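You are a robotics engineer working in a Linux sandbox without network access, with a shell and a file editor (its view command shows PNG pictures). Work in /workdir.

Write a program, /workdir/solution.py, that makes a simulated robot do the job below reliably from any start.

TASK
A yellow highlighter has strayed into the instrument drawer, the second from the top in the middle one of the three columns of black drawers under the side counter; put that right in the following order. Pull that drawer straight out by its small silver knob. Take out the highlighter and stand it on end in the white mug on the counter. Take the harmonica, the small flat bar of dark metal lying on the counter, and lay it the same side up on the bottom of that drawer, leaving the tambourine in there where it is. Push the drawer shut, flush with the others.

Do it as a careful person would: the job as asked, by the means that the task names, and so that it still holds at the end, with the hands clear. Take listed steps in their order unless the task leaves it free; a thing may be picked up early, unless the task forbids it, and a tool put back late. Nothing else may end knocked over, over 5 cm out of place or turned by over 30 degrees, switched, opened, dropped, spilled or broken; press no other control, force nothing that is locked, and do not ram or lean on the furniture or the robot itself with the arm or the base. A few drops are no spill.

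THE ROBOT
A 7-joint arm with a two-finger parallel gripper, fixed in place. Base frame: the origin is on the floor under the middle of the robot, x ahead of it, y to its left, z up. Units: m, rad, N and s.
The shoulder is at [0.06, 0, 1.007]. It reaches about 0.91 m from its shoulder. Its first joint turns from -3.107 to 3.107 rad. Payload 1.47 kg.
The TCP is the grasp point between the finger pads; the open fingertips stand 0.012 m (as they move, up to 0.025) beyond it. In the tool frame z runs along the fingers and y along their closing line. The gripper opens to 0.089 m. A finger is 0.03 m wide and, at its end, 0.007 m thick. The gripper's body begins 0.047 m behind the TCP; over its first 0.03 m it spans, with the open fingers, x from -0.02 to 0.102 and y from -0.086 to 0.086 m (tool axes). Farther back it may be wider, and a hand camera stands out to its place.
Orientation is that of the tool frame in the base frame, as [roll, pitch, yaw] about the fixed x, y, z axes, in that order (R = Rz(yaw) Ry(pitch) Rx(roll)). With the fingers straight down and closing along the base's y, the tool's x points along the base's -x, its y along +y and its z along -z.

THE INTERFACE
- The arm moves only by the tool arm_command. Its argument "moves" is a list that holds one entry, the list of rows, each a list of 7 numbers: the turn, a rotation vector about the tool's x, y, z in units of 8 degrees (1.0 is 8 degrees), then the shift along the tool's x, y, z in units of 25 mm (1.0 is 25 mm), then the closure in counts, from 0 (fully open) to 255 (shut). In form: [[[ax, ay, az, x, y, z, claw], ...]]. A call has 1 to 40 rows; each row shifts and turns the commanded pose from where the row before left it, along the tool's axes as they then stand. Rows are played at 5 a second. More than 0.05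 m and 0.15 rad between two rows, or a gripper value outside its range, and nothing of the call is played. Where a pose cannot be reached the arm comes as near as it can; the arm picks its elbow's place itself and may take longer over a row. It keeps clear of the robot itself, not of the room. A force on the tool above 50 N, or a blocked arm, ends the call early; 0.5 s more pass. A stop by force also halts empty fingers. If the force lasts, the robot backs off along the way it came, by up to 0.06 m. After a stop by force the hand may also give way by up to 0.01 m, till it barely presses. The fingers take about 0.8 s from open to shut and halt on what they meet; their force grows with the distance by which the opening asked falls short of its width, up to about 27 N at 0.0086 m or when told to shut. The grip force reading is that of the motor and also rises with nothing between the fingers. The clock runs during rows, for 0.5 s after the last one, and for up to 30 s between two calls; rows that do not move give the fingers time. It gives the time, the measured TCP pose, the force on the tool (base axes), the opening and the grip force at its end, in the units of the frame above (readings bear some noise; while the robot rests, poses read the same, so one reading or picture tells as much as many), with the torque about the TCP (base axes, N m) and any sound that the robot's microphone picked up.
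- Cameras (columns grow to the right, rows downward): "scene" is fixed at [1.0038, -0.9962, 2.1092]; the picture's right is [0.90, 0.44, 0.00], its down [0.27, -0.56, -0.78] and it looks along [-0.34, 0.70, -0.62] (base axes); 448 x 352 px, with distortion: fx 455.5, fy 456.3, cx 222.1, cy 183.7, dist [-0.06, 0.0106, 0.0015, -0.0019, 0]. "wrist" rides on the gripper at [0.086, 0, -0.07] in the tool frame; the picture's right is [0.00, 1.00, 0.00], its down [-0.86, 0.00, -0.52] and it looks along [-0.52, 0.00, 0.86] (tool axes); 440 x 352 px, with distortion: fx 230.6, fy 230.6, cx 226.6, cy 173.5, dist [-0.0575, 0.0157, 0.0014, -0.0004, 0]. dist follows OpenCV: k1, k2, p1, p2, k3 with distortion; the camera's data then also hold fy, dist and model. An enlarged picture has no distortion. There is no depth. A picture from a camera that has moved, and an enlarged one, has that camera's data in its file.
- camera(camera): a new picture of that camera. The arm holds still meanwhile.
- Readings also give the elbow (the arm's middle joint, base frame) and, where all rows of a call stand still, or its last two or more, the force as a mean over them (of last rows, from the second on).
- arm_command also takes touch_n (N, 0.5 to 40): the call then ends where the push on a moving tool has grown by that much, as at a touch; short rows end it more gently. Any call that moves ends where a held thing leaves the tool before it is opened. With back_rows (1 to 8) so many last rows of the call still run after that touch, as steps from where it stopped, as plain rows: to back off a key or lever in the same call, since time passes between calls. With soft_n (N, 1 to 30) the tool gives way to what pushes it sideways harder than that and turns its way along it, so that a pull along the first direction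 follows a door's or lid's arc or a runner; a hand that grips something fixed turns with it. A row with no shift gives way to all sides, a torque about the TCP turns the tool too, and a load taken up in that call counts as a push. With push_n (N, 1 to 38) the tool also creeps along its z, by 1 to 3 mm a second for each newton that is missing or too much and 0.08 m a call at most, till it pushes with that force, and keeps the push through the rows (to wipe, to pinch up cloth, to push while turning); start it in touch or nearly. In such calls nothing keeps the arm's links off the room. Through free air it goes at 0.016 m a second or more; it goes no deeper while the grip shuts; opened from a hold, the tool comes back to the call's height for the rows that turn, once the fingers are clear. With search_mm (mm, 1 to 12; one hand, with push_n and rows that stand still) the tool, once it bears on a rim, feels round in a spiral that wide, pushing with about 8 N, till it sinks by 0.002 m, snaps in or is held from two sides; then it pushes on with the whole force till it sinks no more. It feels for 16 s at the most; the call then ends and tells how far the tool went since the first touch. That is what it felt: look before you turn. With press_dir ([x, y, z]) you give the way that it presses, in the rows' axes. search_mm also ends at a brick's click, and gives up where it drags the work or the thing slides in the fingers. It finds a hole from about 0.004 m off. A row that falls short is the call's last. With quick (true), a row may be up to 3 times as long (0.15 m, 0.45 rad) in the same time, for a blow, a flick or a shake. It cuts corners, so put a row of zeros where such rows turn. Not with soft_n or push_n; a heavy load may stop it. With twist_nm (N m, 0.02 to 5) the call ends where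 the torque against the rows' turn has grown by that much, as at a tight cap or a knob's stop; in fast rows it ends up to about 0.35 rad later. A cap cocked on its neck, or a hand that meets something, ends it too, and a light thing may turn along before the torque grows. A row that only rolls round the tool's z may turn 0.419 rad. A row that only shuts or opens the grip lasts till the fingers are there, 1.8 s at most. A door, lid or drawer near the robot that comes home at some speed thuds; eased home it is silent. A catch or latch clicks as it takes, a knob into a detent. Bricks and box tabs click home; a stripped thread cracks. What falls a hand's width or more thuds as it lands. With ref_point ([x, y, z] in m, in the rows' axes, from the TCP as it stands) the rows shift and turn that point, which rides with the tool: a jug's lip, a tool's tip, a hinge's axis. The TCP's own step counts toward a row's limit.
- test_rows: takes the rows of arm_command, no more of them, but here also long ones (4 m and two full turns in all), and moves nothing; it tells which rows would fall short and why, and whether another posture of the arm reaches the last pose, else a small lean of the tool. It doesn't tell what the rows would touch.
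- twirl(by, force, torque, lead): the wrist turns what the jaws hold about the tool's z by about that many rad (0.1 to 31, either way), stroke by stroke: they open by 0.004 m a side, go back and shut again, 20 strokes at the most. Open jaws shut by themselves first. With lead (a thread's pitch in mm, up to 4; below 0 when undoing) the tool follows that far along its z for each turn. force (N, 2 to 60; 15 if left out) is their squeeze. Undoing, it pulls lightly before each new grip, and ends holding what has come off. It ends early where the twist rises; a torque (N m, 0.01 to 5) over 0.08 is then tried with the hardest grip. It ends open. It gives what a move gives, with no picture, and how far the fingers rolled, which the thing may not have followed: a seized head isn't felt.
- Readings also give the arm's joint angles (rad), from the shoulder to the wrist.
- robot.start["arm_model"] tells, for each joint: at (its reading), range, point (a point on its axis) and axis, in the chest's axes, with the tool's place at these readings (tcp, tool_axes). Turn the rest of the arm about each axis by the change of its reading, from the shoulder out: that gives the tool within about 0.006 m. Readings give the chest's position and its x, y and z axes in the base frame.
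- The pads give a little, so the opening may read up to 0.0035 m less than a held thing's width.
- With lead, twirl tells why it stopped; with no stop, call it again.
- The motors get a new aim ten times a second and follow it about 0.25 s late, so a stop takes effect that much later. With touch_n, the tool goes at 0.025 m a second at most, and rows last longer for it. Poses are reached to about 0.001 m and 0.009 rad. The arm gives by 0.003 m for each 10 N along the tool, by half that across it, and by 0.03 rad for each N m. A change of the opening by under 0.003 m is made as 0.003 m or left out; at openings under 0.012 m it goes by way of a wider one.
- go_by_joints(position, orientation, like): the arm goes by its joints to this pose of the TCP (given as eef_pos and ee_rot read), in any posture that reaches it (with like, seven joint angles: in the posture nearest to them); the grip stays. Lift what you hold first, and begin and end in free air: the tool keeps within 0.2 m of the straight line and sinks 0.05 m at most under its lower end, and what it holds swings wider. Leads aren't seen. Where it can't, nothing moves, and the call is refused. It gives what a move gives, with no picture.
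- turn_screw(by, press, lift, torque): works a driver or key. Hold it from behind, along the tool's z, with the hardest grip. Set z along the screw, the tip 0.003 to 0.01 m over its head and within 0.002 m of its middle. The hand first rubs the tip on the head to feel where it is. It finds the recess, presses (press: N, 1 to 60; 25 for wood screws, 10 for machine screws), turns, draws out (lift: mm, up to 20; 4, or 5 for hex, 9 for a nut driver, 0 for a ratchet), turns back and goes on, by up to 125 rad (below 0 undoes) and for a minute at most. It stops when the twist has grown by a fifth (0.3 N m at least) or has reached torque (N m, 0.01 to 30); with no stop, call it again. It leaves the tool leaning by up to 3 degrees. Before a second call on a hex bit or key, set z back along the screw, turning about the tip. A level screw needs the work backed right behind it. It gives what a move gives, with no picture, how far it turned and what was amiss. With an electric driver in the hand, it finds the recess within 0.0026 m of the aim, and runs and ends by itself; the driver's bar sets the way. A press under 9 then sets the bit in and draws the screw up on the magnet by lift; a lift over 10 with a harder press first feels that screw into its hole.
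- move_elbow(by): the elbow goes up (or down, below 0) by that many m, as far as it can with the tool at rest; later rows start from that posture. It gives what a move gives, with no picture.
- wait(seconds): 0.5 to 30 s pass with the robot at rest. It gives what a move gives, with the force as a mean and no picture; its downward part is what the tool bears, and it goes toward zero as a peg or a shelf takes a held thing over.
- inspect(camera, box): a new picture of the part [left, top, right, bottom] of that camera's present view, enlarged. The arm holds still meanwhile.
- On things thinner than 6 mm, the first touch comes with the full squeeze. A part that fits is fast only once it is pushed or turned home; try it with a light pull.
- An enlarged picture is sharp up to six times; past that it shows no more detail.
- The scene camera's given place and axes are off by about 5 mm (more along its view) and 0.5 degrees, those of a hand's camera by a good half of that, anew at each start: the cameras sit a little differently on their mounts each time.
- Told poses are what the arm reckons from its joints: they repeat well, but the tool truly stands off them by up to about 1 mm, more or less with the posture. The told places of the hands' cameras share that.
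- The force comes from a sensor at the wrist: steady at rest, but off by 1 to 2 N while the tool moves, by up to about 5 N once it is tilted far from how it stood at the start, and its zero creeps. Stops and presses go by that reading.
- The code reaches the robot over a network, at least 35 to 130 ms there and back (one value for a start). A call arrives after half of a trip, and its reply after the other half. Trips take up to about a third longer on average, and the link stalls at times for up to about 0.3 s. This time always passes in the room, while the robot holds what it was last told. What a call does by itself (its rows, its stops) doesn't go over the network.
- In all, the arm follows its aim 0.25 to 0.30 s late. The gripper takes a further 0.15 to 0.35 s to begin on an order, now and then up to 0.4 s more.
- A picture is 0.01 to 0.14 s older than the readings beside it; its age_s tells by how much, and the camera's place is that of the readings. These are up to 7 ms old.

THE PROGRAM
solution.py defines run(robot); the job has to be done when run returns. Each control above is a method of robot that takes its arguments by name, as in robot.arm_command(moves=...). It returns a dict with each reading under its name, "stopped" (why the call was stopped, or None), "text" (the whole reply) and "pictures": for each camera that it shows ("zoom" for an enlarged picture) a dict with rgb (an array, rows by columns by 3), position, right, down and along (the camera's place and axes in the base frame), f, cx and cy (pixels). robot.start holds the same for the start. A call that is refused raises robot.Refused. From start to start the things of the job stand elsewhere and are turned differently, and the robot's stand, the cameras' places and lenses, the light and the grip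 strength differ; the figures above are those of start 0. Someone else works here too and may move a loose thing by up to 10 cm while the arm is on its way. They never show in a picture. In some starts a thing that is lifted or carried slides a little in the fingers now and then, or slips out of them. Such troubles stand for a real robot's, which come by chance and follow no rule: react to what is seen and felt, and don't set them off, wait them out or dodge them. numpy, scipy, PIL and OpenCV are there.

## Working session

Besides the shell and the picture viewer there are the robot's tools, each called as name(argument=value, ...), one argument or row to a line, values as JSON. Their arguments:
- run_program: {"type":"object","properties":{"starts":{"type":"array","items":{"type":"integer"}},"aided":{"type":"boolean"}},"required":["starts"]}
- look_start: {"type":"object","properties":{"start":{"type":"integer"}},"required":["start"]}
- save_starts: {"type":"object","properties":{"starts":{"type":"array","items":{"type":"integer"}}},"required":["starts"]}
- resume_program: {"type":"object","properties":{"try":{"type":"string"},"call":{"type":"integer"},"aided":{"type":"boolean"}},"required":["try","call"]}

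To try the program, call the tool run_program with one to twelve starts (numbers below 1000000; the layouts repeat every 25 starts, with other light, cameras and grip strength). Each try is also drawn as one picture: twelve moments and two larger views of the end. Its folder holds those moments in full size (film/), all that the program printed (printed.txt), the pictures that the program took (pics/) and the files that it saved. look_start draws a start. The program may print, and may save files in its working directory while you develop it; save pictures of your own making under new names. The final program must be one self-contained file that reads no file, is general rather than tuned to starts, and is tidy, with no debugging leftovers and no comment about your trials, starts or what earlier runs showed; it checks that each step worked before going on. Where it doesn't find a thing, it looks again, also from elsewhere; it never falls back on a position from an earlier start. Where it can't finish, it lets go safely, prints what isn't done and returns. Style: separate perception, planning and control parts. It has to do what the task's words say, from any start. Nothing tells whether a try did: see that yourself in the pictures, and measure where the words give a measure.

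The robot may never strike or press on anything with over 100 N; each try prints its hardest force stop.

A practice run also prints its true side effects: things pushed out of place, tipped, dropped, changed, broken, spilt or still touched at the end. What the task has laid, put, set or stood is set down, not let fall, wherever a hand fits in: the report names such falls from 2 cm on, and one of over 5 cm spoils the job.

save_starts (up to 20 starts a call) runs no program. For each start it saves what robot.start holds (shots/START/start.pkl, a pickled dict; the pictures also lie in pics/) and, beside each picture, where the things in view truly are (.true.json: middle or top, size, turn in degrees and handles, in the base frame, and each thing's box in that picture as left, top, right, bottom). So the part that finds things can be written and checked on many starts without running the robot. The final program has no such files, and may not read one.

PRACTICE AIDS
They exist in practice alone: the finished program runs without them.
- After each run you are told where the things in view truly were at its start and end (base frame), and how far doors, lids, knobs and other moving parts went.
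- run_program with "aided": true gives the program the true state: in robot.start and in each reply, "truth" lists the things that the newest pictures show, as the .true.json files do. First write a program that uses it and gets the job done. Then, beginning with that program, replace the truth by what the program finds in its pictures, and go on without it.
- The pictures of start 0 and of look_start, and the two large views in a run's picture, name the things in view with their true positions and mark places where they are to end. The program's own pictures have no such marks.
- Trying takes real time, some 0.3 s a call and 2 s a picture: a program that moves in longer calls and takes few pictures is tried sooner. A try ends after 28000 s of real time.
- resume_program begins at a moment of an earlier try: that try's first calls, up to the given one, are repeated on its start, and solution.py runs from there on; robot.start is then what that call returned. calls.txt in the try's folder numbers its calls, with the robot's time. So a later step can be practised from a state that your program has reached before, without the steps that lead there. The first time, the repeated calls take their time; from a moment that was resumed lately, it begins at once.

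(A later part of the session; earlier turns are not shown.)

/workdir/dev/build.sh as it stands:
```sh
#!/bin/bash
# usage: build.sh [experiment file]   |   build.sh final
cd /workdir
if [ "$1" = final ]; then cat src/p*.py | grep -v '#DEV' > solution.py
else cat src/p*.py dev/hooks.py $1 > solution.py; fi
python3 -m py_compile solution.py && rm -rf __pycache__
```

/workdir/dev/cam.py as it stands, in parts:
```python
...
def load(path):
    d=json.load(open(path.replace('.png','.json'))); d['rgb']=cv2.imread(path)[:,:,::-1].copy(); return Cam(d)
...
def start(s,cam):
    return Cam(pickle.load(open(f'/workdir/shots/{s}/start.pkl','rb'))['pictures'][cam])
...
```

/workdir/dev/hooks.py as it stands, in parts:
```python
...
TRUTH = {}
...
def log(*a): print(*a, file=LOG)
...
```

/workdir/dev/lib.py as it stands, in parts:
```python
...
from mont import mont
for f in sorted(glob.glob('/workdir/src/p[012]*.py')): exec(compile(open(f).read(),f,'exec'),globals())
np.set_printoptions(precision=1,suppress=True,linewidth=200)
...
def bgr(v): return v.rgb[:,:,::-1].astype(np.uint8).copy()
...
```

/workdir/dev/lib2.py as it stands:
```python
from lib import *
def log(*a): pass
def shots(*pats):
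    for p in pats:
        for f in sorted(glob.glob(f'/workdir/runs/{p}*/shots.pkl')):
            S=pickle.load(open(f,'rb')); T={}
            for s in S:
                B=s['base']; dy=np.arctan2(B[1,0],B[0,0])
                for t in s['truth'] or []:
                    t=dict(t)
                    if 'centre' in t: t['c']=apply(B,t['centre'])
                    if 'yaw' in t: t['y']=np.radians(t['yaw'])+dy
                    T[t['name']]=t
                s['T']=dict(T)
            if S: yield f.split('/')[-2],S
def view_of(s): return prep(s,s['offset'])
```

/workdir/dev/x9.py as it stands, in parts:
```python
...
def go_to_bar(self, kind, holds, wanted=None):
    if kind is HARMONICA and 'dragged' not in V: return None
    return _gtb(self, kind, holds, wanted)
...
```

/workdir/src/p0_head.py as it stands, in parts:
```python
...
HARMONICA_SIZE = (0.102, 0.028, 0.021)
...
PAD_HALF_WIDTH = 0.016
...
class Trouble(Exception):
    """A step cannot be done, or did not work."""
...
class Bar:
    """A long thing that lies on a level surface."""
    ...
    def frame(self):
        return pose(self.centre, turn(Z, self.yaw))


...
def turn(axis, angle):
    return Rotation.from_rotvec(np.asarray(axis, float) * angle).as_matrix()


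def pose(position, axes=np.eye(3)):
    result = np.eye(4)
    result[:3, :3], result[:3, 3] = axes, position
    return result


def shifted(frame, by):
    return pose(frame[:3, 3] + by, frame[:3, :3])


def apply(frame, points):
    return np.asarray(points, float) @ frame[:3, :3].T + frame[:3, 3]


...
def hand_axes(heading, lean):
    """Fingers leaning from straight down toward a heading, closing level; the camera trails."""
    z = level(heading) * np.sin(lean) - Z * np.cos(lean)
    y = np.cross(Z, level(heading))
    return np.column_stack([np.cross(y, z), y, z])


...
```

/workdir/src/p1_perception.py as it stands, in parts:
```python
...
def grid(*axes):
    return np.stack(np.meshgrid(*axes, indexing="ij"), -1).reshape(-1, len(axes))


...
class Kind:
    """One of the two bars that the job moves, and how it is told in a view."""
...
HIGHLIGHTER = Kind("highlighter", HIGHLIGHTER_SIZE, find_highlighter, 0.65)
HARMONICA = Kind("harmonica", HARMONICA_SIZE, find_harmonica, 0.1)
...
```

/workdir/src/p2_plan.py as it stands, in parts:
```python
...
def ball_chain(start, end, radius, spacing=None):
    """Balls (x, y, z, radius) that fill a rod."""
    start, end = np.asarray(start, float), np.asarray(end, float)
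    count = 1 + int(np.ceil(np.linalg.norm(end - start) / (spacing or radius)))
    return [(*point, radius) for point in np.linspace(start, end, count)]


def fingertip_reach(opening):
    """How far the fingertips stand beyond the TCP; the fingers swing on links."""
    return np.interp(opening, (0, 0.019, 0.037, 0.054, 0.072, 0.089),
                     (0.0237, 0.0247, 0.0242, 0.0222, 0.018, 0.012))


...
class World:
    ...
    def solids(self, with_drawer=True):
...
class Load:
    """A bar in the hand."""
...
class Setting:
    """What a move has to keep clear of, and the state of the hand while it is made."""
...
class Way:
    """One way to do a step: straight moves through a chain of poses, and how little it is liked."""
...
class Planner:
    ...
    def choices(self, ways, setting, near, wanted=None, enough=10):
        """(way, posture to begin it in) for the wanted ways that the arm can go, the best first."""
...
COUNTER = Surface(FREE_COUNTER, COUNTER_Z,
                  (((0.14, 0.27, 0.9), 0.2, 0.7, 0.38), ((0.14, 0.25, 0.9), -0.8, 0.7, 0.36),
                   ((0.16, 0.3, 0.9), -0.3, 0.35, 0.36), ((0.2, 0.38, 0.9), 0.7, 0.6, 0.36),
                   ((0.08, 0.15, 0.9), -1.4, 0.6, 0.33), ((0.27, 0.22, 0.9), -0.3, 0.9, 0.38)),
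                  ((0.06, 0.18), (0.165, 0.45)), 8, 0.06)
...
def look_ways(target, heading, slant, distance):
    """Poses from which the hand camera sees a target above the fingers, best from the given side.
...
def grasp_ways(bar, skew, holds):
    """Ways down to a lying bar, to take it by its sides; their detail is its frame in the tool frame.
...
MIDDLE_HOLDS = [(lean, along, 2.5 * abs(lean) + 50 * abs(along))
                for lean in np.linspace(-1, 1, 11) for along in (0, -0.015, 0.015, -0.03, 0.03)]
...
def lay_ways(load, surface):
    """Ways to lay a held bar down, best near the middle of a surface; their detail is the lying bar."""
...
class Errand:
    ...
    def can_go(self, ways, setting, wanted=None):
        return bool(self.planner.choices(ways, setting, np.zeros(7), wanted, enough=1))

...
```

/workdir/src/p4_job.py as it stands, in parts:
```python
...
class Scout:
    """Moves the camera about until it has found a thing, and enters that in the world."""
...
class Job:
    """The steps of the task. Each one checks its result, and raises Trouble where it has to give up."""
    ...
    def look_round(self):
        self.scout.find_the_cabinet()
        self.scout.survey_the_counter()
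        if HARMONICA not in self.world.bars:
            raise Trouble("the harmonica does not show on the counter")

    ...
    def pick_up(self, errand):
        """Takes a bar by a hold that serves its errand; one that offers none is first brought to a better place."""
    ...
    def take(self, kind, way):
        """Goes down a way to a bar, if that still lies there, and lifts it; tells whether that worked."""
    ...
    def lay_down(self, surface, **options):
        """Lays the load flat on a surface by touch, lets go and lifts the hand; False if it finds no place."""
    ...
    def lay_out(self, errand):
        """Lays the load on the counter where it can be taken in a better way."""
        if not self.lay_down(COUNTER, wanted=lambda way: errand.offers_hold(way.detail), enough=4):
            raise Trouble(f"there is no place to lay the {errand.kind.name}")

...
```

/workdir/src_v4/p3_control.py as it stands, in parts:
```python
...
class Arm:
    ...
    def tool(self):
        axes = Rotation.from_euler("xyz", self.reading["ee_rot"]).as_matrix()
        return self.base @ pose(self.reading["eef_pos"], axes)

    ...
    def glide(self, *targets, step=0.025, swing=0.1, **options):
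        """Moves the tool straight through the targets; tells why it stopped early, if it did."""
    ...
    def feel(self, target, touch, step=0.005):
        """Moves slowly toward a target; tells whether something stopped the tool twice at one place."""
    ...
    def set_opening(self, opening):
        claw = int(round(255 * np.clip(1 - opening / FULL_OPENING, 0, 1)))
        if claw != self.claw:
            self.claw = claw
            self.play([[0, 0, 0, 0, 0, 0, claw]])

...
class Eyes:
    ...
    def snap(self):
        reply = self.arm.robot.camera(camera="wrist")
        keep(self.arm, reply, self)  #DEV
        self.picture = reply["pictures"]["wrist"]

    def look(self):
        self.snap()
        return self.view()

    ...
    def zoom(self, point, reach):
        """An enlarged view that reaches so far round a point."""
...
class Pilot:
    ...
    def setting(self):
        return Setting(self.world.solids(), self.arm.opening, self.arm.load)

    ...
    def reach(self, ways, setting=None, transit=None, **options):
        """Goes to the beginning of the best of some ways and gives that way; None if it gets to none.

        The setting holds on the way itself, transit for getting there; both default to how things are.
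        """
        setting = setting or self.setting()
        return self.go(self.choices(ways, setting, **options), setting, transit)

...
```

View /workdir/pics/a.png

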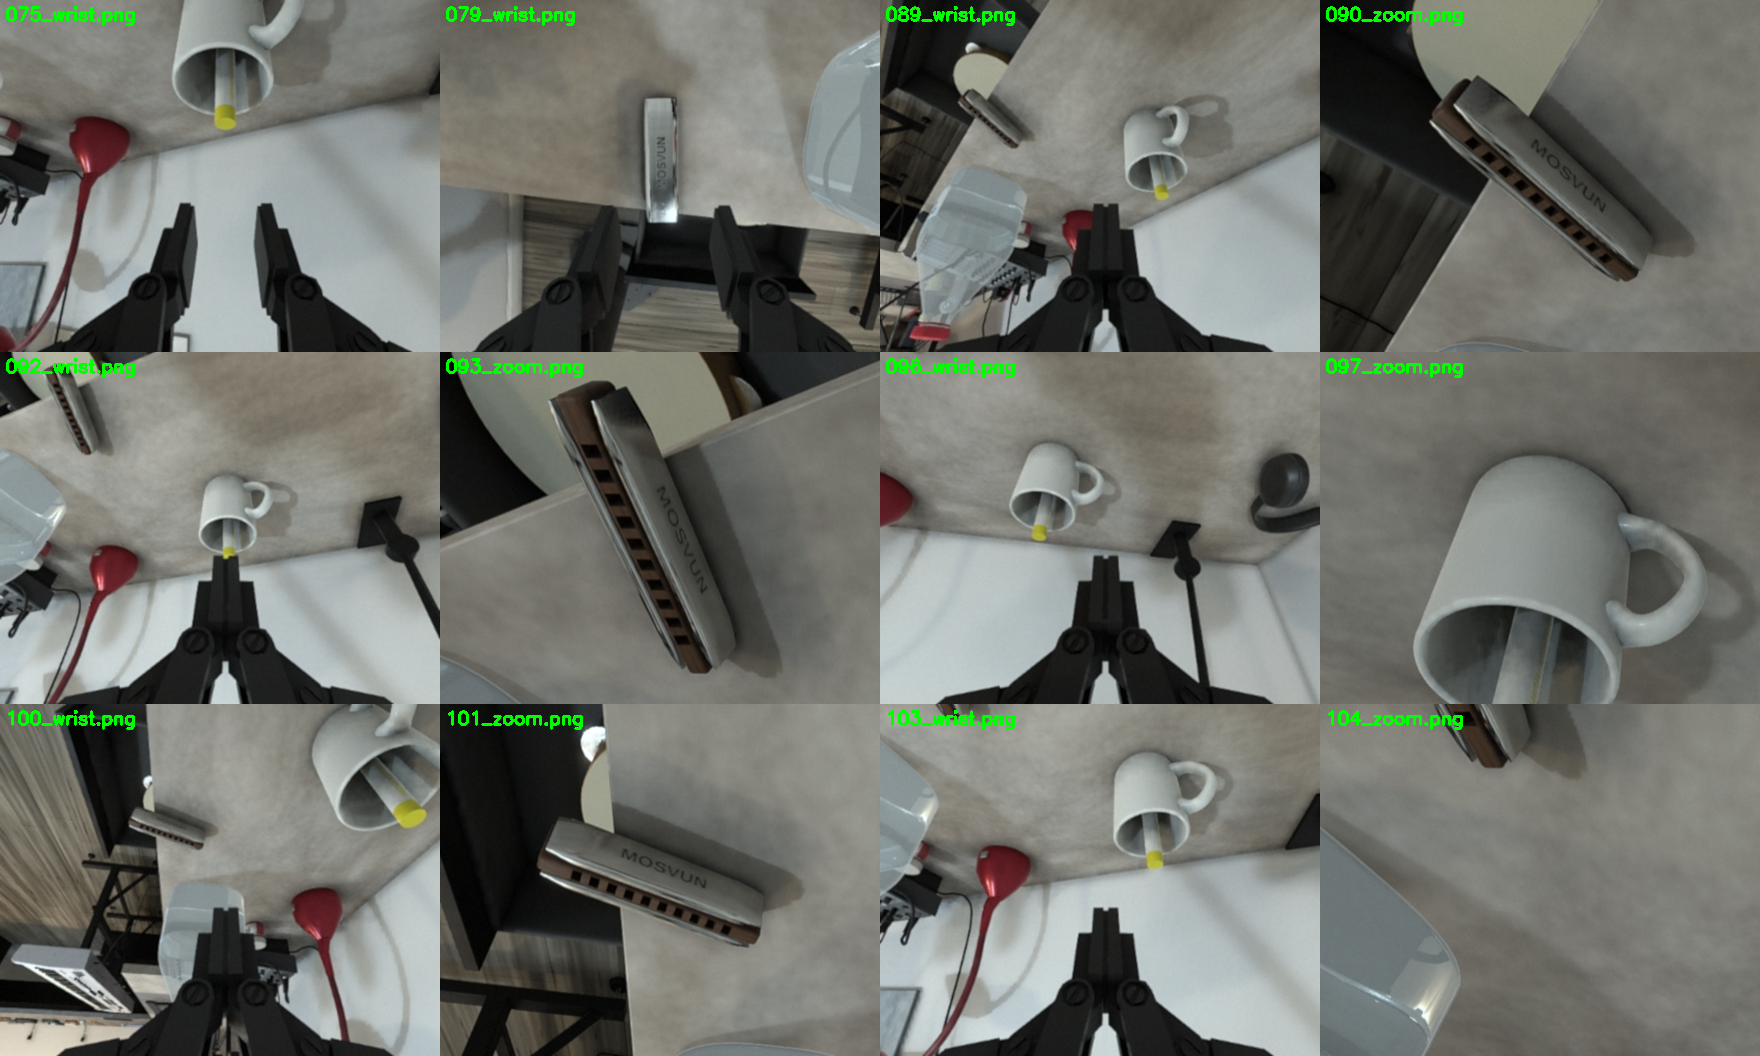

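```bash
cd /workdir; cat > dev/x10.py <<'EOF'
def roll_ways(bar, inset=0.005):
    _, width, height = bar.size
    heading, back = bar.yaw + np.pi / 2, bar.frame[:3, 1]
    ways = []
    for lean, along in itertools.product((0.65, -0.65), (0, -0.02, 0.02)):
        axes = hand_axes(heading + np.pi * (lean < 0), lean)
        edge = (np.sign(lean) * PAD_HALF_WIDTH, 0, fingertip_reach(0))
        press = pose(apply(bar.frame, (along, inset - width / 2, height / 2)) - axes @ edge, axes)
        rolled = shifted(press, -back * 0.03)
        ways.append(Way([shifted(press, Z * 0.04), press, rolled, shifted(rolled, Z * 0.04 - back * 0.01)], 30 * abs(along)))
    return ways
SIDE = (0.102, 0.021, 0.028)
def true_bar(job, ref=None):
    job.scout.eyes.snap(); t = TRUTH['harmonica']; B = job.arm.base
    c = apply(B, t['centre']); yaw = np.radians(t['yaw']) + np.arctan2(B[1, 0], B[0, 0])
    if ref is not None and np.cos(yaw - ref) < 0: yaw += np.pi
    log('STATE', c, round(np.degrees(yaw)), t['tilt'], t.get('size'))
    return Bar(c, yaw, SIDE if 45 < t['tilt'] < 135 else HARMONICA_SIZE)
def photos(job, bar):
    sc = job.scout; job.world.bars[HARMONICA] = bar
    for h, s, d in ((bar.yaw + np.pi / 2, 0.9, 0.22), (bar.yaw - np.pi / 2, 0.9, 0.22), (0, 0.3, 0.22), (-0.8, 0.7, 0.36), (0.2, 0.7, 0.38)):
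        if job.pilot.reach(look_ways(bar.centre, h, s, d)):
            stage_shot(sc, bar)
def stage_shot(sc, bar):
    sc.eyes.look(); sc.eyes.zoom(bar.centre, 0.085)
def real_run(robot):
    job = Job(robot); job.look_round(); arm, pilot, world = job.arm, job.pilot, job.world
    def rollable(bar):
        others = replace(world, bars={})
        end = replace(bar, centre=bar.centre - bar.frame[:3, 1] * 0.1)
        return 0.04 < end.centre[0] and 0.1 < end.centre[1] < 0.48 and all(pilot.planner.choices(roll_ways(b), Setting(others.solids(), 0), np.zeros(7), enough=1) for b in (bar, end, replace(bar, centre=(bar.centre + end.centre) / 2)))
    way = job.go_to_bar(HARMONICA, MIDDLE_HOLDS); assert job.take(HARMONICA, way)
    assert job.lay_down(COUNTER, wanted=lambda way: rollable(way.detail), enough=2)
    bar = world.bars[HARMONICA]
    for k in range(4):
        arm.set_opening(0); transit = pilot.setting(); del world.bars[HARMONICA]
        way = pilot.reach(roll_ways(bar), pilot.setting(), transit)
        if not way: log('no way'); break
        _, press, rolled, off = way.chain
        t = arm.feel(shifted(press, -Z * 0.008), 3, 0.003); log('TOUCH', t, (arm.tool[2, 3] - press[2, 3]) * 1000)
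        sink = Z * (arm.tool[2, 3] - press[2, 3] - 0.001)
        mid = shifted(press, (rolled[:3, 3] - press[:3, 3]) / 2)
        arm.glide(shifted(press, sink), shifted(mid, sink - Z * 0.001), step=0.002); true_bar(job)
        arm.glide(shifted(rolled, sink - Z * 0.002), step=0.002); true_bar(job)
        arm.glide(off, step=0.004)
        bar = true_bar(job, bar.yaw); photos(job, bar)
EOF
dev/build.sh dev/x10.py
```

```text
(no output)
```

run_program(
  starts=[62,66],
  aided=true,
)

```text
start 62: the program ran to its end; ended at 253 s after 137 calls; force stops 0; side effects: none; picture: runs/024_start62/film.png
truly, at the start (base frame, m): centre second drawer middle [0.71, 0.327, 0.547], slid to 0.0 (shut 0.0, open 0.26); mug middle [0.472, 0.656, 0.927], turned 155.0 degrees; harmonica middle [0.57, 0.375, 0.89], turned 124.0 degrees; lid middle [0.691, 0.245, 1.137], turned -45.0 degrees; water jug middle [0.69, 0.246, 1.01], turned -45.0 degrees
truly, at the end (base frame, m): centre second drawer middle [0.71, 0.327, 0.547], slid to 0.0 (shut 0.0, open 0.26); mug middle [0.472, 0.656, 0.927], turned 155.0 degrees; harmonica middle [0.353, 0.509, 0.89], turned -82.0 degrees; lid middle [0.691, 0.245, 1.137], turned -45.0 degrees
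truly, parts that move: centre second drawer slides from 0 (shut) to 260 (open) mm: 0 at the start, 0 to 0 on the way, 0 at the end; microphone channel fader slides from 0 (shut) to 56 (open) mm: -0 at the start, -0 to -0 on the way, -0 at the end; guitar channel fader slides from 0 (shut) to 56 (open) mm: -0 at the start, -0 to -0 on the way, -0 at the end; keys channel fader slides from 0 (shut) to 56 (open) mm: -0 at the start, -0 to -0 on the way, -0 at the end; centre first drawer slides from 0 (shut) to 260 (open) mm: 0 at the start, 0 to 0 on the way, 0 at the end; microphone pan knob turns from 0 (shut) to 270 (open) degrees: 135 at the start, 135 to 135 on the way, 135 at the end; computer channel fader slides from 0 (shut) to 56 (open) mm: -0 at the start, -0 to -0 on the way, -0 at the end; guitar pan knob turns from 0 (shut) to 270 (open) degrees: 135 at the start, 135 to 135 on the way, 135 at the end

start 66: the program ran to its end; ended at 286 s after 140 calls; force stops 0; side effects: none; picture: runs/024_start66/film.png
truly, at the start (base frame, m): centre second drawer middle [0.71, 0.327, 0.547], slid to 0.0 (shut 0.0, open 0.26); mug middle [0.485, 0.608, 0.927], turned 45.0 degrees; harmonica middle [0.546, 0.357, 0.89], turned 28.0 degrees; lid middle [0.691, 0.245, 1.137], turned -45.0 degrees
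truly, at the end (base frame, m): centre second drawer middle [0.71, 0.327, 0.547], slid to 0.0 (shut 0.0, open 0.26); mug middle [0.485, 0.608, 0.927], turned 45.0 degrees; harmonica middle [0.486, 0.372, 0.89], turned -43.0 degrees; lid middle [0.691, 0.245, 1.137], turned -45.0 degrees; water jug middle [0.69, 0.246, 1.01], turned -45.0 degrees; microphone cable middle [0.825, 0.197, 1.023]; microphone channel fader middle [0.774, 0.089, 0.939], slid to -0.0 (shut 0.0, open 0.056)
truly, parts that move: centre second drawer slides from 0 (shut) to 260 (open) mm: 0 at the start, 0 to 0 on the way, 0 at the end; microphone channel fader slides from 0 (shut) to 56 (open) mm: -0 at the start, -0 to -0 on the way, -0 at the end; guitar channel fader slides from 0 (shut) to 56 (open) mm: -0 at the start, -0 to -0 on the way, -0 at the end; keys channel fader slides from 0 (shut) to 56 (open) mm: -0 at the start, -0 to -0 on the way, -0 at the end; microphone send knob turns from 0 (shut) to 270 (open) degrees: 135 at the start, 135 to 135 on the way, 135 at the end; guitar pan knob turns from 0 (shut) to 270 (open) degrees: 135 at the start, 135 to 135 on the way, 135 at the end; computer channel fader slides from 0 (shut) to 56 (open) mm: -0 at the start, -0 to -0 on the way, -0 at the end; microphone bass knob turns from 0 (shut) to 270 (open) degrees: 135 at the start, 135 to 135 on the way, 135 at the end
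```

```bash
cd /workdir; for d in runs/024*; do echo $d; grep -E '^(STATE|TOUCH|no way)' $d/log.txt | cut -c1-90; done; grep -A8 '^TOUCH' runs/024_start62/log.txt | grep '  t=' | cut -c1-95 | head -12; cat > dev/t42.py <<'EOF'
from lib2 import *
for name,S in shots(sys.argv[1]):
    ims=[]
    for i,s in enumerate(S):
        if s['tag']=='stage_shot_z':
            im=cv2.resize(bgr(view_of(s)),(330,264)); cv2.putText(im,f"{i} {s['T']['harmonica']['tilt']}",(5,20),0,.6,(0,255,0),2); ims.append(im)
    while len(ims)%5: ims.append(ims[0]*0)
    cv2.imwrite('/workdir/pics/a.png',np.vstack([np.hstack(ims[i:i+5]) for i in range(0,len(ims),5)]))
EOF
cd dev; python3 t42.py 024_start62
```

```text
runs/024_start62
TOUCH True 0.14983148261082935
STATE [0.1081 0.3103 0.89  ] -133 0 [0.102, 0.028, 0.021]
STATE [0.0997 0.3202 0.89  ] -133 0 [0.102, 0.028, 0.021]
STATE [0.0961 0.3223 0.89  ] -133 0 [0.102, 0.028, 0.021]
TOUCH True 0.8498314826107523
STATE [0.0863 0.3322 0.89  ] -133 0 [0.102, 0.028, 0.021]
STATE [0.0757 0.3415 0.89  ] -132 0 [0.102, 0.028, 0.021]
STATE [0.0729 0.3443 0.89  ] -131 0 [0.102, 0.028, 0.021]
TOUCH True 0.7498314826107633
STATE [0.0616 0.3542 0.89  ] -130 0 [0.102, 0.028, 0.021]
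STATE [0.0524 0.3634 0.89  ] -130 0 [0.102, 0.028, 0.021]
STATE [0.0482 0.3649 0.89  ] -129 0 [0.102, 0.028, 0.021]
TOUCH True 0.6498314826107743
STATE [0.0376 0.3727 0.89  ] -128 0 [0.102, 0.028, 0.021]
STATE [0.027  0.3819 0.89  ] -128 0 [0.102, 0.028, 0.021]
STATE [0.0228 0.3847 0.89  ] -127 0 [0.102, 0.028, 0.021]
runs/024_start66
TOUCH True -0.050168517389148626
STATE [0.1357 0.1917 0.89  ] -90 0 [0.102, 0.028, 0.021]
STATE [0.1209 0.1925 0.89  ] -88 0 [0.102, 0.028, 0.021]
STATE [0.118  0.1925 0.89  ] -88 0 [0.102, 0.028, 0.021]
TOUCH True 0.24983148261081833
STATE [0.1046 0.1919 0.89  ] -88 0 [0.102, 0.028, 0.021]
STATE [0.0898 0.1913 0.89  ] -89 0 [0.102, 0.028, 0.021]
STATE [0.0855 0.1913 0.89  ] -89 0 [0.102, 0.028, 0.021]
TOUCH True 0.3498314826108073
STATE [0.0714 0.1914 0.89  ] -89 0 [0.102, 0.028, 0.021]
STATE [0.0572 0.1915 0.89  ] -89 0 [0.102, 0.028, 0.021]
STATE [0.0523 0.1922 0.89  ] -89 0 [0.102, 0.028, 0.021]
TOUCH True 0.3498314826108073
STATE [0.0381 0.1923 0.89  ] -87 0 [0.102, 0.028, 0.021]
STATE [0.0268 0.1924 0.892 ] -88 8 [0.102, 0.028, 0.021]
STATE [0.0219 0.1917 0.89  ] -88 0 [0.102, 0.028, 0.021]
   t=73.9 p [0.1021 0.3182 0.93  ] z [ 0.43 -0.43 -0.8 ] F [ 0.9 -1.1  3.6] w 0.0 22.0 q [ 1.83
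   t=76.1 p [0.093  0.3276 0.9297] z [ 0.43 -0.43 -0.79] F [ 0.8 -1.6  9.2] w 0.0 22.5 q [ 1.87
   t=118.8 p [0.078  0.3394 0.9298] z [ 0.44 -0.41 -0.8 ] F [ 0.9 -1.1  4.2] w 0.0 21.8 q [ 1.8
   t=121.0 p [0.0676 0.349  0.9298] z [ 0.45 -0.41 -0.79] F [ 2.2 -1.9  8.2] w 0.0 21.8 q [ 1.8
   t=170.6 p [0.0532 0.3612 0.9298] z [ 0.46 -0.4  -0.8 ] F [ 1.3 -0.5  4. ] w 0.0 22.1 q [ 1.8
   t=172.8 p [0.0442 0.3704 0.9298] z [ 0.46 -0.4  -0.79] F [ 2.6 -1.8  8.9] w 0.0 22.1 q [ 1.9
   t=218.1 p [0.029  0.3804 0.9297] z [ 0.47 -0.39 -0.79] F [ 1.2 -1.2  4.5] w 0.0 22.0 q [ 1.6
   t=220.5 p [0.0184 0.3895 0.9297] z [ 0.47 -0.38 -0.79] F [ 1.8 -2.1  8.1] w 0.0 22.4 q [ 1.7
```

View /workdir/pics/a.png

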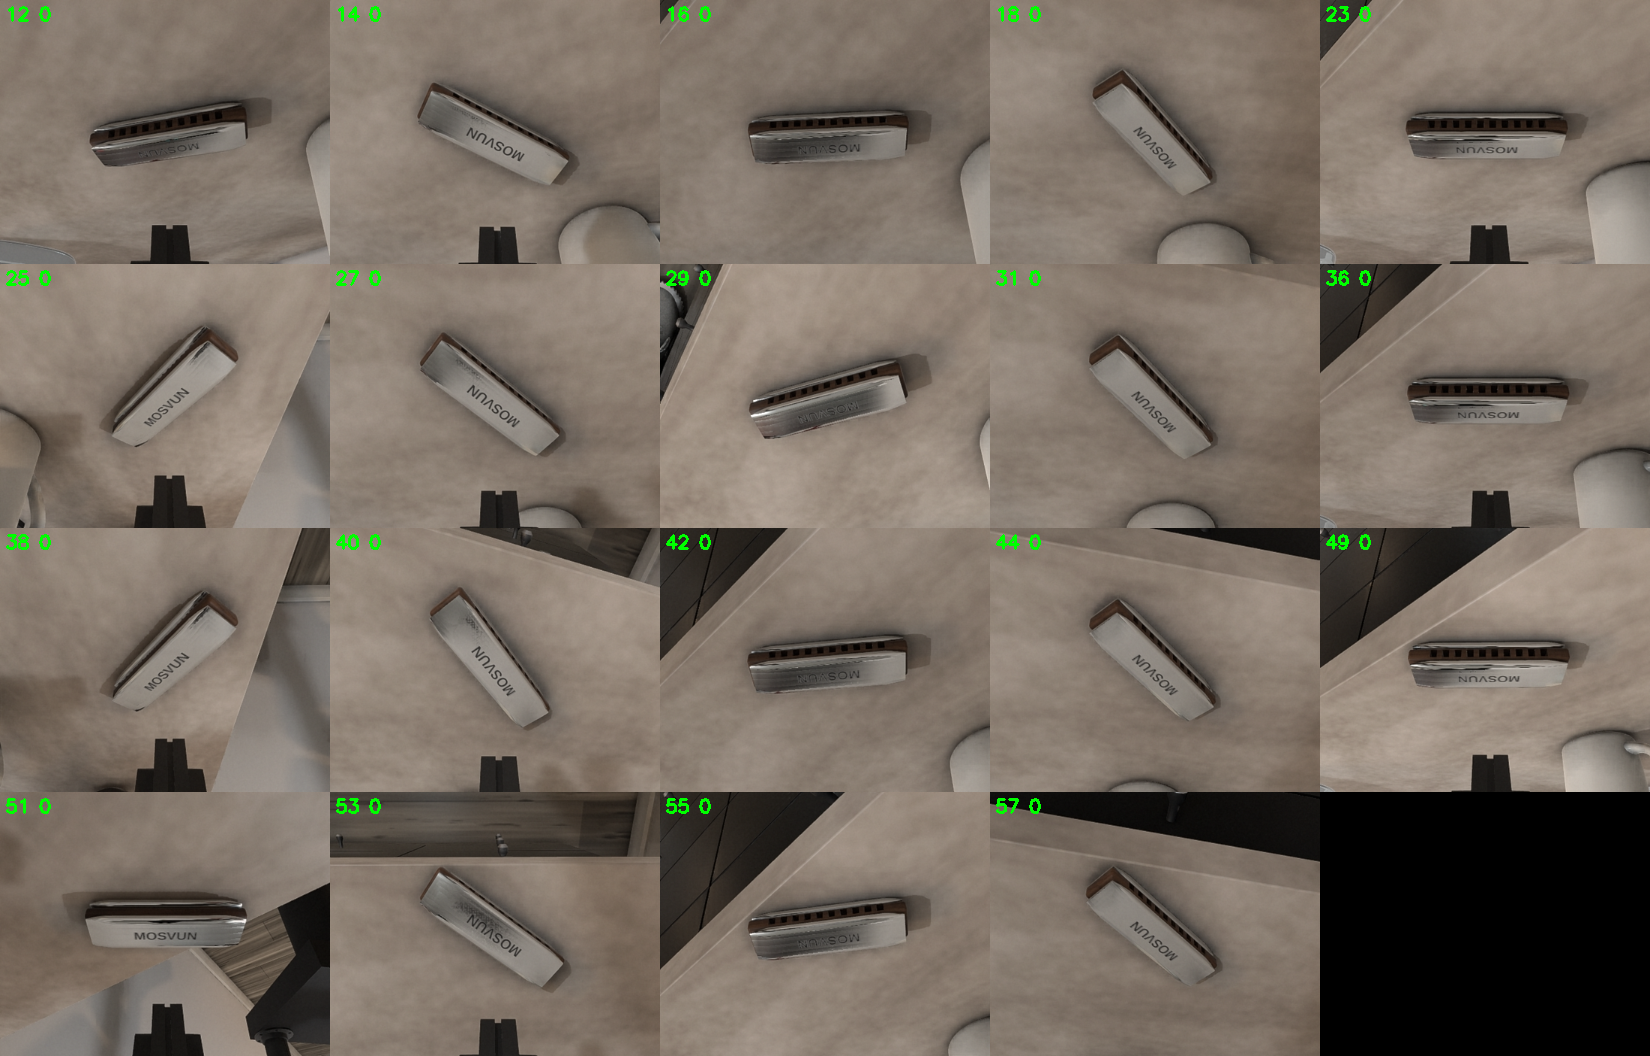

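```bash
cd /workdir; cp -r src src_v5; cat > dev/ed.py <<'EOF'
def sub(f,a,b):
    f='/workdir/src/'+{0:'p0_head',1:'p1_perception',2:'p2_plan',3:'p3_control',4:'p4_job'}[f]+'.py'
    s=open(f).read(); assert s.count(a)==1,(f,a,s.count(a)); open(f,'w').write(s.replace(a,b))
EOF
cd dev; python3 - <<'EOF'
from ed import sub
sub(0,"HARMONICA_SIZE = (0.102, 0.028, 0.021)\n","HARMONICA_SIZE = (0.102, 0.028, 0.021)\nTIPPED_SIZE = (0.102, 0.021, 0.028)  # of the harmonica when it lies on a narrow side\n")
sub(1,'''HARMONICA = Kind("harmonica", HARMONICA_SIZE, find_harmonica, 0.1)
''','''HARMONICA = Kind("harmonica", HARMONICA_SIZE, find_harmonica, 0.1)
TIPPED_HARMONICA = Kind("harmonica", TIPPED_SIZE, find_harmonica, 0.1)
''')
sub(2,'''        length, width, height = self.kind.size
        radius, spread = height / 2, (width - height) / 2
        balls = np.array([ball for y in {-spread, spread} for ball in ball_chain(
            (radius - length / 2, y, 0), (length / 2 - radius, y, 0), radius, 1.5 * radius)])
        return np.column_stack([apply(self.held, balls[:, :3]), balls[:, 3]])
''','''        radius = min(self.kind.size) / 2
        spans = [side - 2 * radius for side in self.kind.size]
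        centres = grid(*[np.linspace(-span / 2, span / 2, 1 + int(np.ceil(span / 1.5 / radius))) for span in spans])
        return np.column_stack([apply(self.held, centres), np.full(len(centres), radius)])

    def upended(self):
        """The same load, told as a thing whose bottom is the end that points away from the hand."""
        pitch = turn(Y, -np.sign(self.held[2, 0]) * np.pi / 2)
        return Load(replace(self.kind, size=self.kind.size[::-1]), self.held @ pose((0, 0, 0), pitch))
''')
sub(2,'''GRASP_STYLES = (''','''STEEP_HOLDS = [(side * lean, -side * along, 2.5 * abs(lean - 0.8) + 20 * along)
               for side in (-1, 1) for lean in (0.6, 0.8, 1.0) for along in (0, 0.015)]
GRASP_STYLES = (''')
sub(2,'''def mug_ways(mug, held):''','''def standing_grasp_ways(centre, facing):
    """Ways to take the harmonica that stands on end, such that the cover with this facing is its top."""
    standing = pose(centre, np.column_stack([Z, np.cross(facing, Z), facing]))
    return [replace(way, chain=[standing @ tool for tool in way.chain])
            for way in grasp_ways(Bar(np.zeros(3), 0, HARMONICA_SIZE), 0, STEEP_HOLDS)]


def mug_ways(mug, held):''')
sub(4,'''        if not (self.arm.load and self.arm.load.kind is HARMONICA):''','''        if not self.arm.load or self.arm.load.kind is HIGHLIGHTER:''')
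sub(4,'''        arm, bars = self.arm, self.world.bars
        planned''','''        bars = self.world.bars
        planned''')
sub(4,'''        del bars[kind]
        above, grasp = way.chain
''','''        del bars[kind]
        return self.grasp(kind, way)

    def grasp(self, kind, way):
        """Goes down a way by touch, shuts the fingers and comes back; tells whether they hold the bar."""
        arm = self.arm
        above, grasp = way.chain
''')
sub(4,'''    def drag_out(self, errand):''','''    def turn_over(self, kind, cover):
        """Takes a wrongly lying harmonica in a hold with its lettered cover on top; tells whether that worked.

        The cover is given as its normal in the bar's frame. The hand stands the harmonica on end,
        lets go, and comes again from that side.
        """
        arm, pilot = self.arm, self.pilot
        errand = self.errand(kind, STEEP_HOLDS, lambda load: lay_ways(load.upended(), COUNTER))
        self.pick_up(errand)
        lying, arm.load = arm.load, arm.load.upended()
        end_kind, cover = arm.load.kind, arm.load.held[:3, :3].T @ lying.held[:3, :3] @ cover

        def regrasps(bar):
            return standing_grasp_ways(bar.centre, turn(Z, bar.yaw) @ cover)

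        opening = HARMONICA.size[1] + GRASP_STYLES[0][1]
        setting = Setting(self.world.solids(), opening)
        if not self.lay_down(COUNTER, wanted=lambda way: errand.can_go(regrasps(way.detail), setting), enough=4):
            arm.load = lying
            raise Trouble("there is no place to stand the harmonica on end")
        arm.set_opening(opening)
        way = pilot.reach(regrasps(self.world.bars[end_kind]))
        del self.world.bars[end_kind]
        return way is not None and self.grasp(HARMONICA, way)

    def drag_out(self, errand):''')
EOF
cat > x11.py <<'EOF'
def true_bar(job, ref=None):
    job.scout.eyes.snap(); t = TRUTH['harmonica']; B = job.arm.base
    c = apply(B, t['centre']); yaw = np.radians(t['yaw']) + np.arctan2(B[1, 0], B[0, 0])
    if ref is not None and np.cos(yaw - ref) < 0: yaw += np.pi
    log('STATE', c, round(np.degrees(yaw)), t['tilt'], 'cpu', round(time.process_time()))
    return Bar(c, yaw, TIPPED_SIZE if 45 < t['tilt'] < 135 else HARMONICA_SIZE)
def photos(job, bar):
    sc = job.scout
    for h, s, d in ((bar.yaw + np.pi / 2, 0.9, 0.22), (bar.yaw - np.pi / 2, 0.9, 0.22), (0, 0.3, 0.22), (-0.8, 0.7, 0.36), (0.2, 0.7, 0.38)):
        if job.pilot.reach(look_ways(bar.centre, h, s, d)):
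            stage_shot(sc, bar)
def stage_shot(sc, bar):
    sc.eyes.look(); sc.eyes.zoom(bar.centre, 0.085)
_bit = Scout.bar_is_there
def bar_is_there(self, kind):
    if kind is HARMONICA: return _bit(self, kind)
    stage_shot(self, self.world.bars[kind]); return True
Scout.bar_is_there = bar_is_there
def real_run(robot):
    job = Job(robot); job.look_round(); arm, pilot, world = job.arm, job.pilot, job.world
    kind = HARMONICA
    side = 1 if int(round(robot.start['pictures']['scene']['f'] * 10)) % 2 else -1
    for k in range(4):
        # a quarter turn each time: stand it on end, take it by the neighbouring side
        new = TIPPED_HARMONICA if kind is HARMONICA else HARMONICA
        errand = job.errand(kind, STEEP_HOLDS, lambda load: lay_ways(load.upended(), COUNTER))
        job.pick_up(errand)
        lying, arm.load = arm.load, arm.load.upended()
        end_kind, cover = arm.load.kind, side * Y
        def regrasps(bar):
            facing = turn(Z, bar.yaw) @ cover; up = np.sign(lying.held[2, 0]) * -Z
            standing = pose(bar.centre, np.column_stack([up, np.cross(facing, up), facing]))
            ways = [replace(way, chain=[standing @ tool for tool in way.chain]) for way in grasp_ways(Bar(np.zeros(3), 0, new.size), 0, STEEP_HOLDS)]
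            return ways
        opening = new.size[1] + 0.02; setting = Setting(world.solids(), opening)
        assert job.lay_down(COUNTER, wanted=lambda way: errand.can_go(regrasps(way.detail), setting), enough=4)
        arm.set_opening(opening); b = world.bars[end_kind]
        way = pilot.reach(regrasps(b)); del world.bars[end_kind]
        log('STOOD err', (true_bar(job).centre - b.centre) * 1000)
        assert job.grasp(new, way)
        job.lay_out(job.errand(new, STEEP_HOLDS, lambda load: lay_ways(load.upended(), COUNTER)))
        kind = new; b = world.bars[kind]; t = true_bar(job, b.yaw); log('LAID err', (t.centre - b.centre) * 1000); world.bars[kind] = t
        photos(job, t)
EOF
./build.sh dev/x11.py
```

```text
(no output)
```

run_program(
  starts=[62,82],
  aided=true,
)

```text
start 62: the program crashed; ended at 221 s after 102 calls; force stops 0; side effects: harmonica tipped; picture: runs/025_start62/film.png
truly, at the start (base frame, m): centre second drawer middle [0.71, 0.327, 0.547], slid to 0.0 (shut 0.0, open 0.26); mug middle [0.472, 0.656, 0.927], turned 155.0 degrees; harmonica middle [0.57, 0.375, 0.89], turned 124.0 degrees; lid middle [0.691, 0.245, 1.137], turned -45.0 degrees; water jug middle [0.69, 0.246, 1.01], turned -45.0 degrees
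truly, at the end (base frame, m): centre second drawer middle [0.71, 0.327, 0.547], slid to 0.0 (shut 0.0, open 0.26); mug middle [0.472, 0.656, 0.927], turned 155.0 degrees; harmonica middle [0.471, 0.528, 0.89], turned -90.0 degrees; corner first drawer middle [0.431, 0.607, 0.725], slid to 0.0 (shut 0.0, open 0.26); water jug middle [0.69, 0.246, 1.01], turned -45.0 degrees; lid middle [0.691, 0.245, 1.137], turned -45.0 degrees; centre first drawer middle [0.71, 0.328, 0.725], slid to 0.0 (shut 0.0, open 0.26); red desk lamp middle [0.882, 0.37, 1.063], turned -45.0 degrees; lid middle [0.836, 0.278, 0.927], turned -45.0 degrees; pick jar middle [0.836, 0.278, 0.905], turned -45.0 degrees; headphones middle [0.226, 0.82, 0.917], turned -25.0 degrees; microphone cable middle [0.825, 0.197, 1.023]; corner second drawer middle [0.43, 0.606, 0.547], slid to 0.0 (shut 0.0, open 0.26)
truly, parts that move: centre second drawer slides from 0 (shut) to 260 (open) mm: 0 at the start, 0 to 0 on the way, 0 at the end; microphone channel fader slides from 0 (shut) to 56 (open) mm: -0 at the start, -0 to -0 on the way, -0 at the end; guitar channel fader slides from 0 (shut) to 56 (open) mm: -0 at the start, -0 to -0 on the way, -0 at the end; keys channel fader slides from 0 (shut) to 56 (open) mm: -0 at the start, -0 to -0 on the way, -0 at the end; centre first drawer slides from 0 (shut) to 260 (open) mm: 0 at the start, 0 to 0 on the way, 0 at the end; microphone pan knob turns from 0 (shut) to 270 (open) degrees: 135 at the start, 135 to 135 on the way, 135 at the end; computer channel fader slides from 0 (shut) to 56 (open) mm: -0 at the start, -0 to -0 on the way, -0 at the end; guitar pan knob turns from 0 (shut) to 270 (open) degrees: 135 at the start, 135 to 135 on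 the way, 135 at the end
Traceback (most recent call last):
  File "solution.py", line 2195, in run
    try: real_run(robot)
         ~~~~~~~~^^^^^^^
  File "solution.py", line 2223, in real_run
    job.pick_up(errand)
    ~~~~~~~~~~~^^^^^^^^
  File "solution.py", line 1961, in pick_up
    if self.take(kind, way):
       ~~~~~~~~~^^^^^^^^^^^
  File "solution.py", line 1986, in take
    if not self.scout.bar_is_there(kind):
           ~~~~~~~~~~~~~~~~~~~~~~~^^^^^^
  File "solution.py", line 2212, in bar_is_there
    if kind is HARMONICA: return _bit(self, kind)
                                 ~~~~^^^^^^^^^^^^
  File "solution.py", line 1826, in bar_is_there
    bar, plainness = self.spot(kind, self.eyes.look(), around(known.centre, 0.04), known.ground)
                     ~~~~~~~~~^^^^^^^^^^^^^^^^^^^^^^^^^^^^^^^^^^^^^^^^^^^^^^^^^^^^^^^^^^^^^^^^^^
  File "solution.py", line 1796, in spot
    hulls = [tambourine_hull(self.world.tambourine)]
             ~~~~~~~~~~~~~~~^^^^^^^^^^^^^^^^^^^^^^^
  File "solution.py", line 571, in tambourine_hull
    return np.append(centre, DRAWER_FLOOR_Z) + np.vstack([rim, rim + Z * TAMBOURINE_HEIGHT])
           ~~~~~~~~~~~~~~~~~~~~~~~~~~~~~~~~~~^~~~~~~~~~~~~~~~~~~~~~~~~~~~~~~~~~~~~~~~~~~~~~~
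ValueError: operands could not be broadcast together with shapes (2,) (48,3)

start 82: the program crashed; ended at 261 s after 117 calls; force stops 0; side effects: harmonica tipped; picture: runs/025_start82/film.png
truly, at the start (base frame, m): centre second drawer middle [0.733, -0.221, 0.547], slid to 0.0 (shut 0.0, open 0.26); mug middle [0.839, 0.049, 0.927], turned -24.0 degrees; harmonica middle [0.835, -0.074, 0.89], turned -170.0 degrees; lid middle [0.662, -0.266, 1.137], turned -90.0 degrees; water jug middle [0.662, -0.264, 1.01], turned -90.0 degrees; microphone cable middle [0.723, -0.395, 1.023]; guitar channel fader middle [0.611, -0.465, 0.939], slid to -0.0 (shut 0.0, open 0.056); keys channel fader middle [0.612, -0.496, 0.939], slid to -0.0 (shut 0.0, open 0.056)
truly, at the end (base frame, m): centre second drawer middle [0.733, -0.221, 0.547], slid to 0.0 (shut 0.0, open 0.26); mug middle [0.839, 0.049, 0.927], turned -24.0 degrees; harmonica middle [0.693, 0.094, 0.89], turned 180.0 degrees; corner first drawer middle [0.734, 0.174, 0.725], slid to 0.0 (shut 0.0, open 0.26); water jug middle [0.662, -0.264, 1.01], turned -90.0 degrees; desk lamp button middle [0.832, -0.22, 0.902], slid to -0.0 (shut 0.0, open 0.002); headphones middle [0.74, 0.47, 0.917], turned -70.0 degrees; lid middle [0.662, -0.266, 1.137], turned -90.0 degrees; centre first drawer middle [0.734, -0.221, 0.725], slid to 0.0 (shut 0.0, open 0.26); red desk lamp middle [0.885, -0.313, 1.063], turned -90.0 degrees; corner second drawer middle [0.733, 0.174, 0.547], slid to 0.0 (shut 0.0, open 0.26)
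truly, parts that move: centre second drawer slides from 0 (shut) to 260 (open) mm: 0 at the start, 0 to 0 on the way, 0 at the end; guitar channel fader slides from 0 (shut) to 56 (open) mm: -0 at the start, -0 to -0 on the way, -0 at the end; keys channel fader slides from 0 (shut) to 56 (open) mm: -0 at the start, -0 to -0 on the way, -0 at the end; centre first drawer slides from 0 (shut) to 260 (open) mm: 0 at the start, 0 to 0 on the way, 0 at the end; computer channel fader slides from 0 (shut) to 56 (open) mm: -0 at the start, -0 to -0 on the way, -0 at the end; aux channel fader slides from 0 (shut) to 56 (open) mm: -0 at the start, -0 to -0 on the way, -0 at the end; microphone bass knob turns from 0 (shut) to 270 (open) degrees: 135 at the start, 135 to 135 on the way, 135 at the end; desk lamp button slides from 0 (shut) to 2 (open) mm: -0 at the start, -0 to -0 on the way, -0 at the end
Traceback (most recent call last):
  File "solution.py", line 2195, in run
    try: real_run(robot)
         ~~~~~~~~^^^^^^^
  File "solution.py", line 2223, in real_run
    job.pick_up(errand)
    ~~~~~~~~~~~^^^^^^^^
  File "solution.py", line 1961, in pick_up
    if self.take(kind, way):
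       ~~~~~~~~~^^^^^^^^^^^
  File "solution.py", line 1986, in take
    if not self.scout.bar_is_there(kind):
           ~~~~~~~~~~~~~~~~~~~~~~~^^^^^^
  File "solution.py", line 2212, in bar_is_there
    if kind is HARMONICA: return _bit(self, kind)
                                 ~~~~^^^^^^^^^^^^
  File "solution.py", line 1826, in bar_is_there
    bar, plainness = self.spot(kind, self.eyes.look(), around(known.centre, 0.04), known.ground)
                     ~~~~~~~~~^^^^^^^^^^^^^^^^^^^^^^^^^^^^^^^^^^^^^^^^^^^^^^^^^^^^^^^^^^^^^^^^^^
  File "solution.py", line 1796, in spot
    hulls = [tambourine_hull(self.world.tambourine)]
             ~~~~~~~~~~~~~~~^^^^^^^^^^^^^^^^^^^^^^^
  File "solution.py", line 571, in tambourine_hull
    return np.append(centre, DRAWER_FLOOR_Z) + np.vstack([rim, rim + Z * TAMBOURINE_HEIGHT])
           ~~~~~~~~~~~~~~~~~~~~~~~~~~~~~~~~~~^~~~~~~~~~~~~~~~~~~~~~~~~~~~~~~~~~~~~~~~~~~~~~~
ValueError: operands could not be broadcast together with shapes (2,) (48,3)
```

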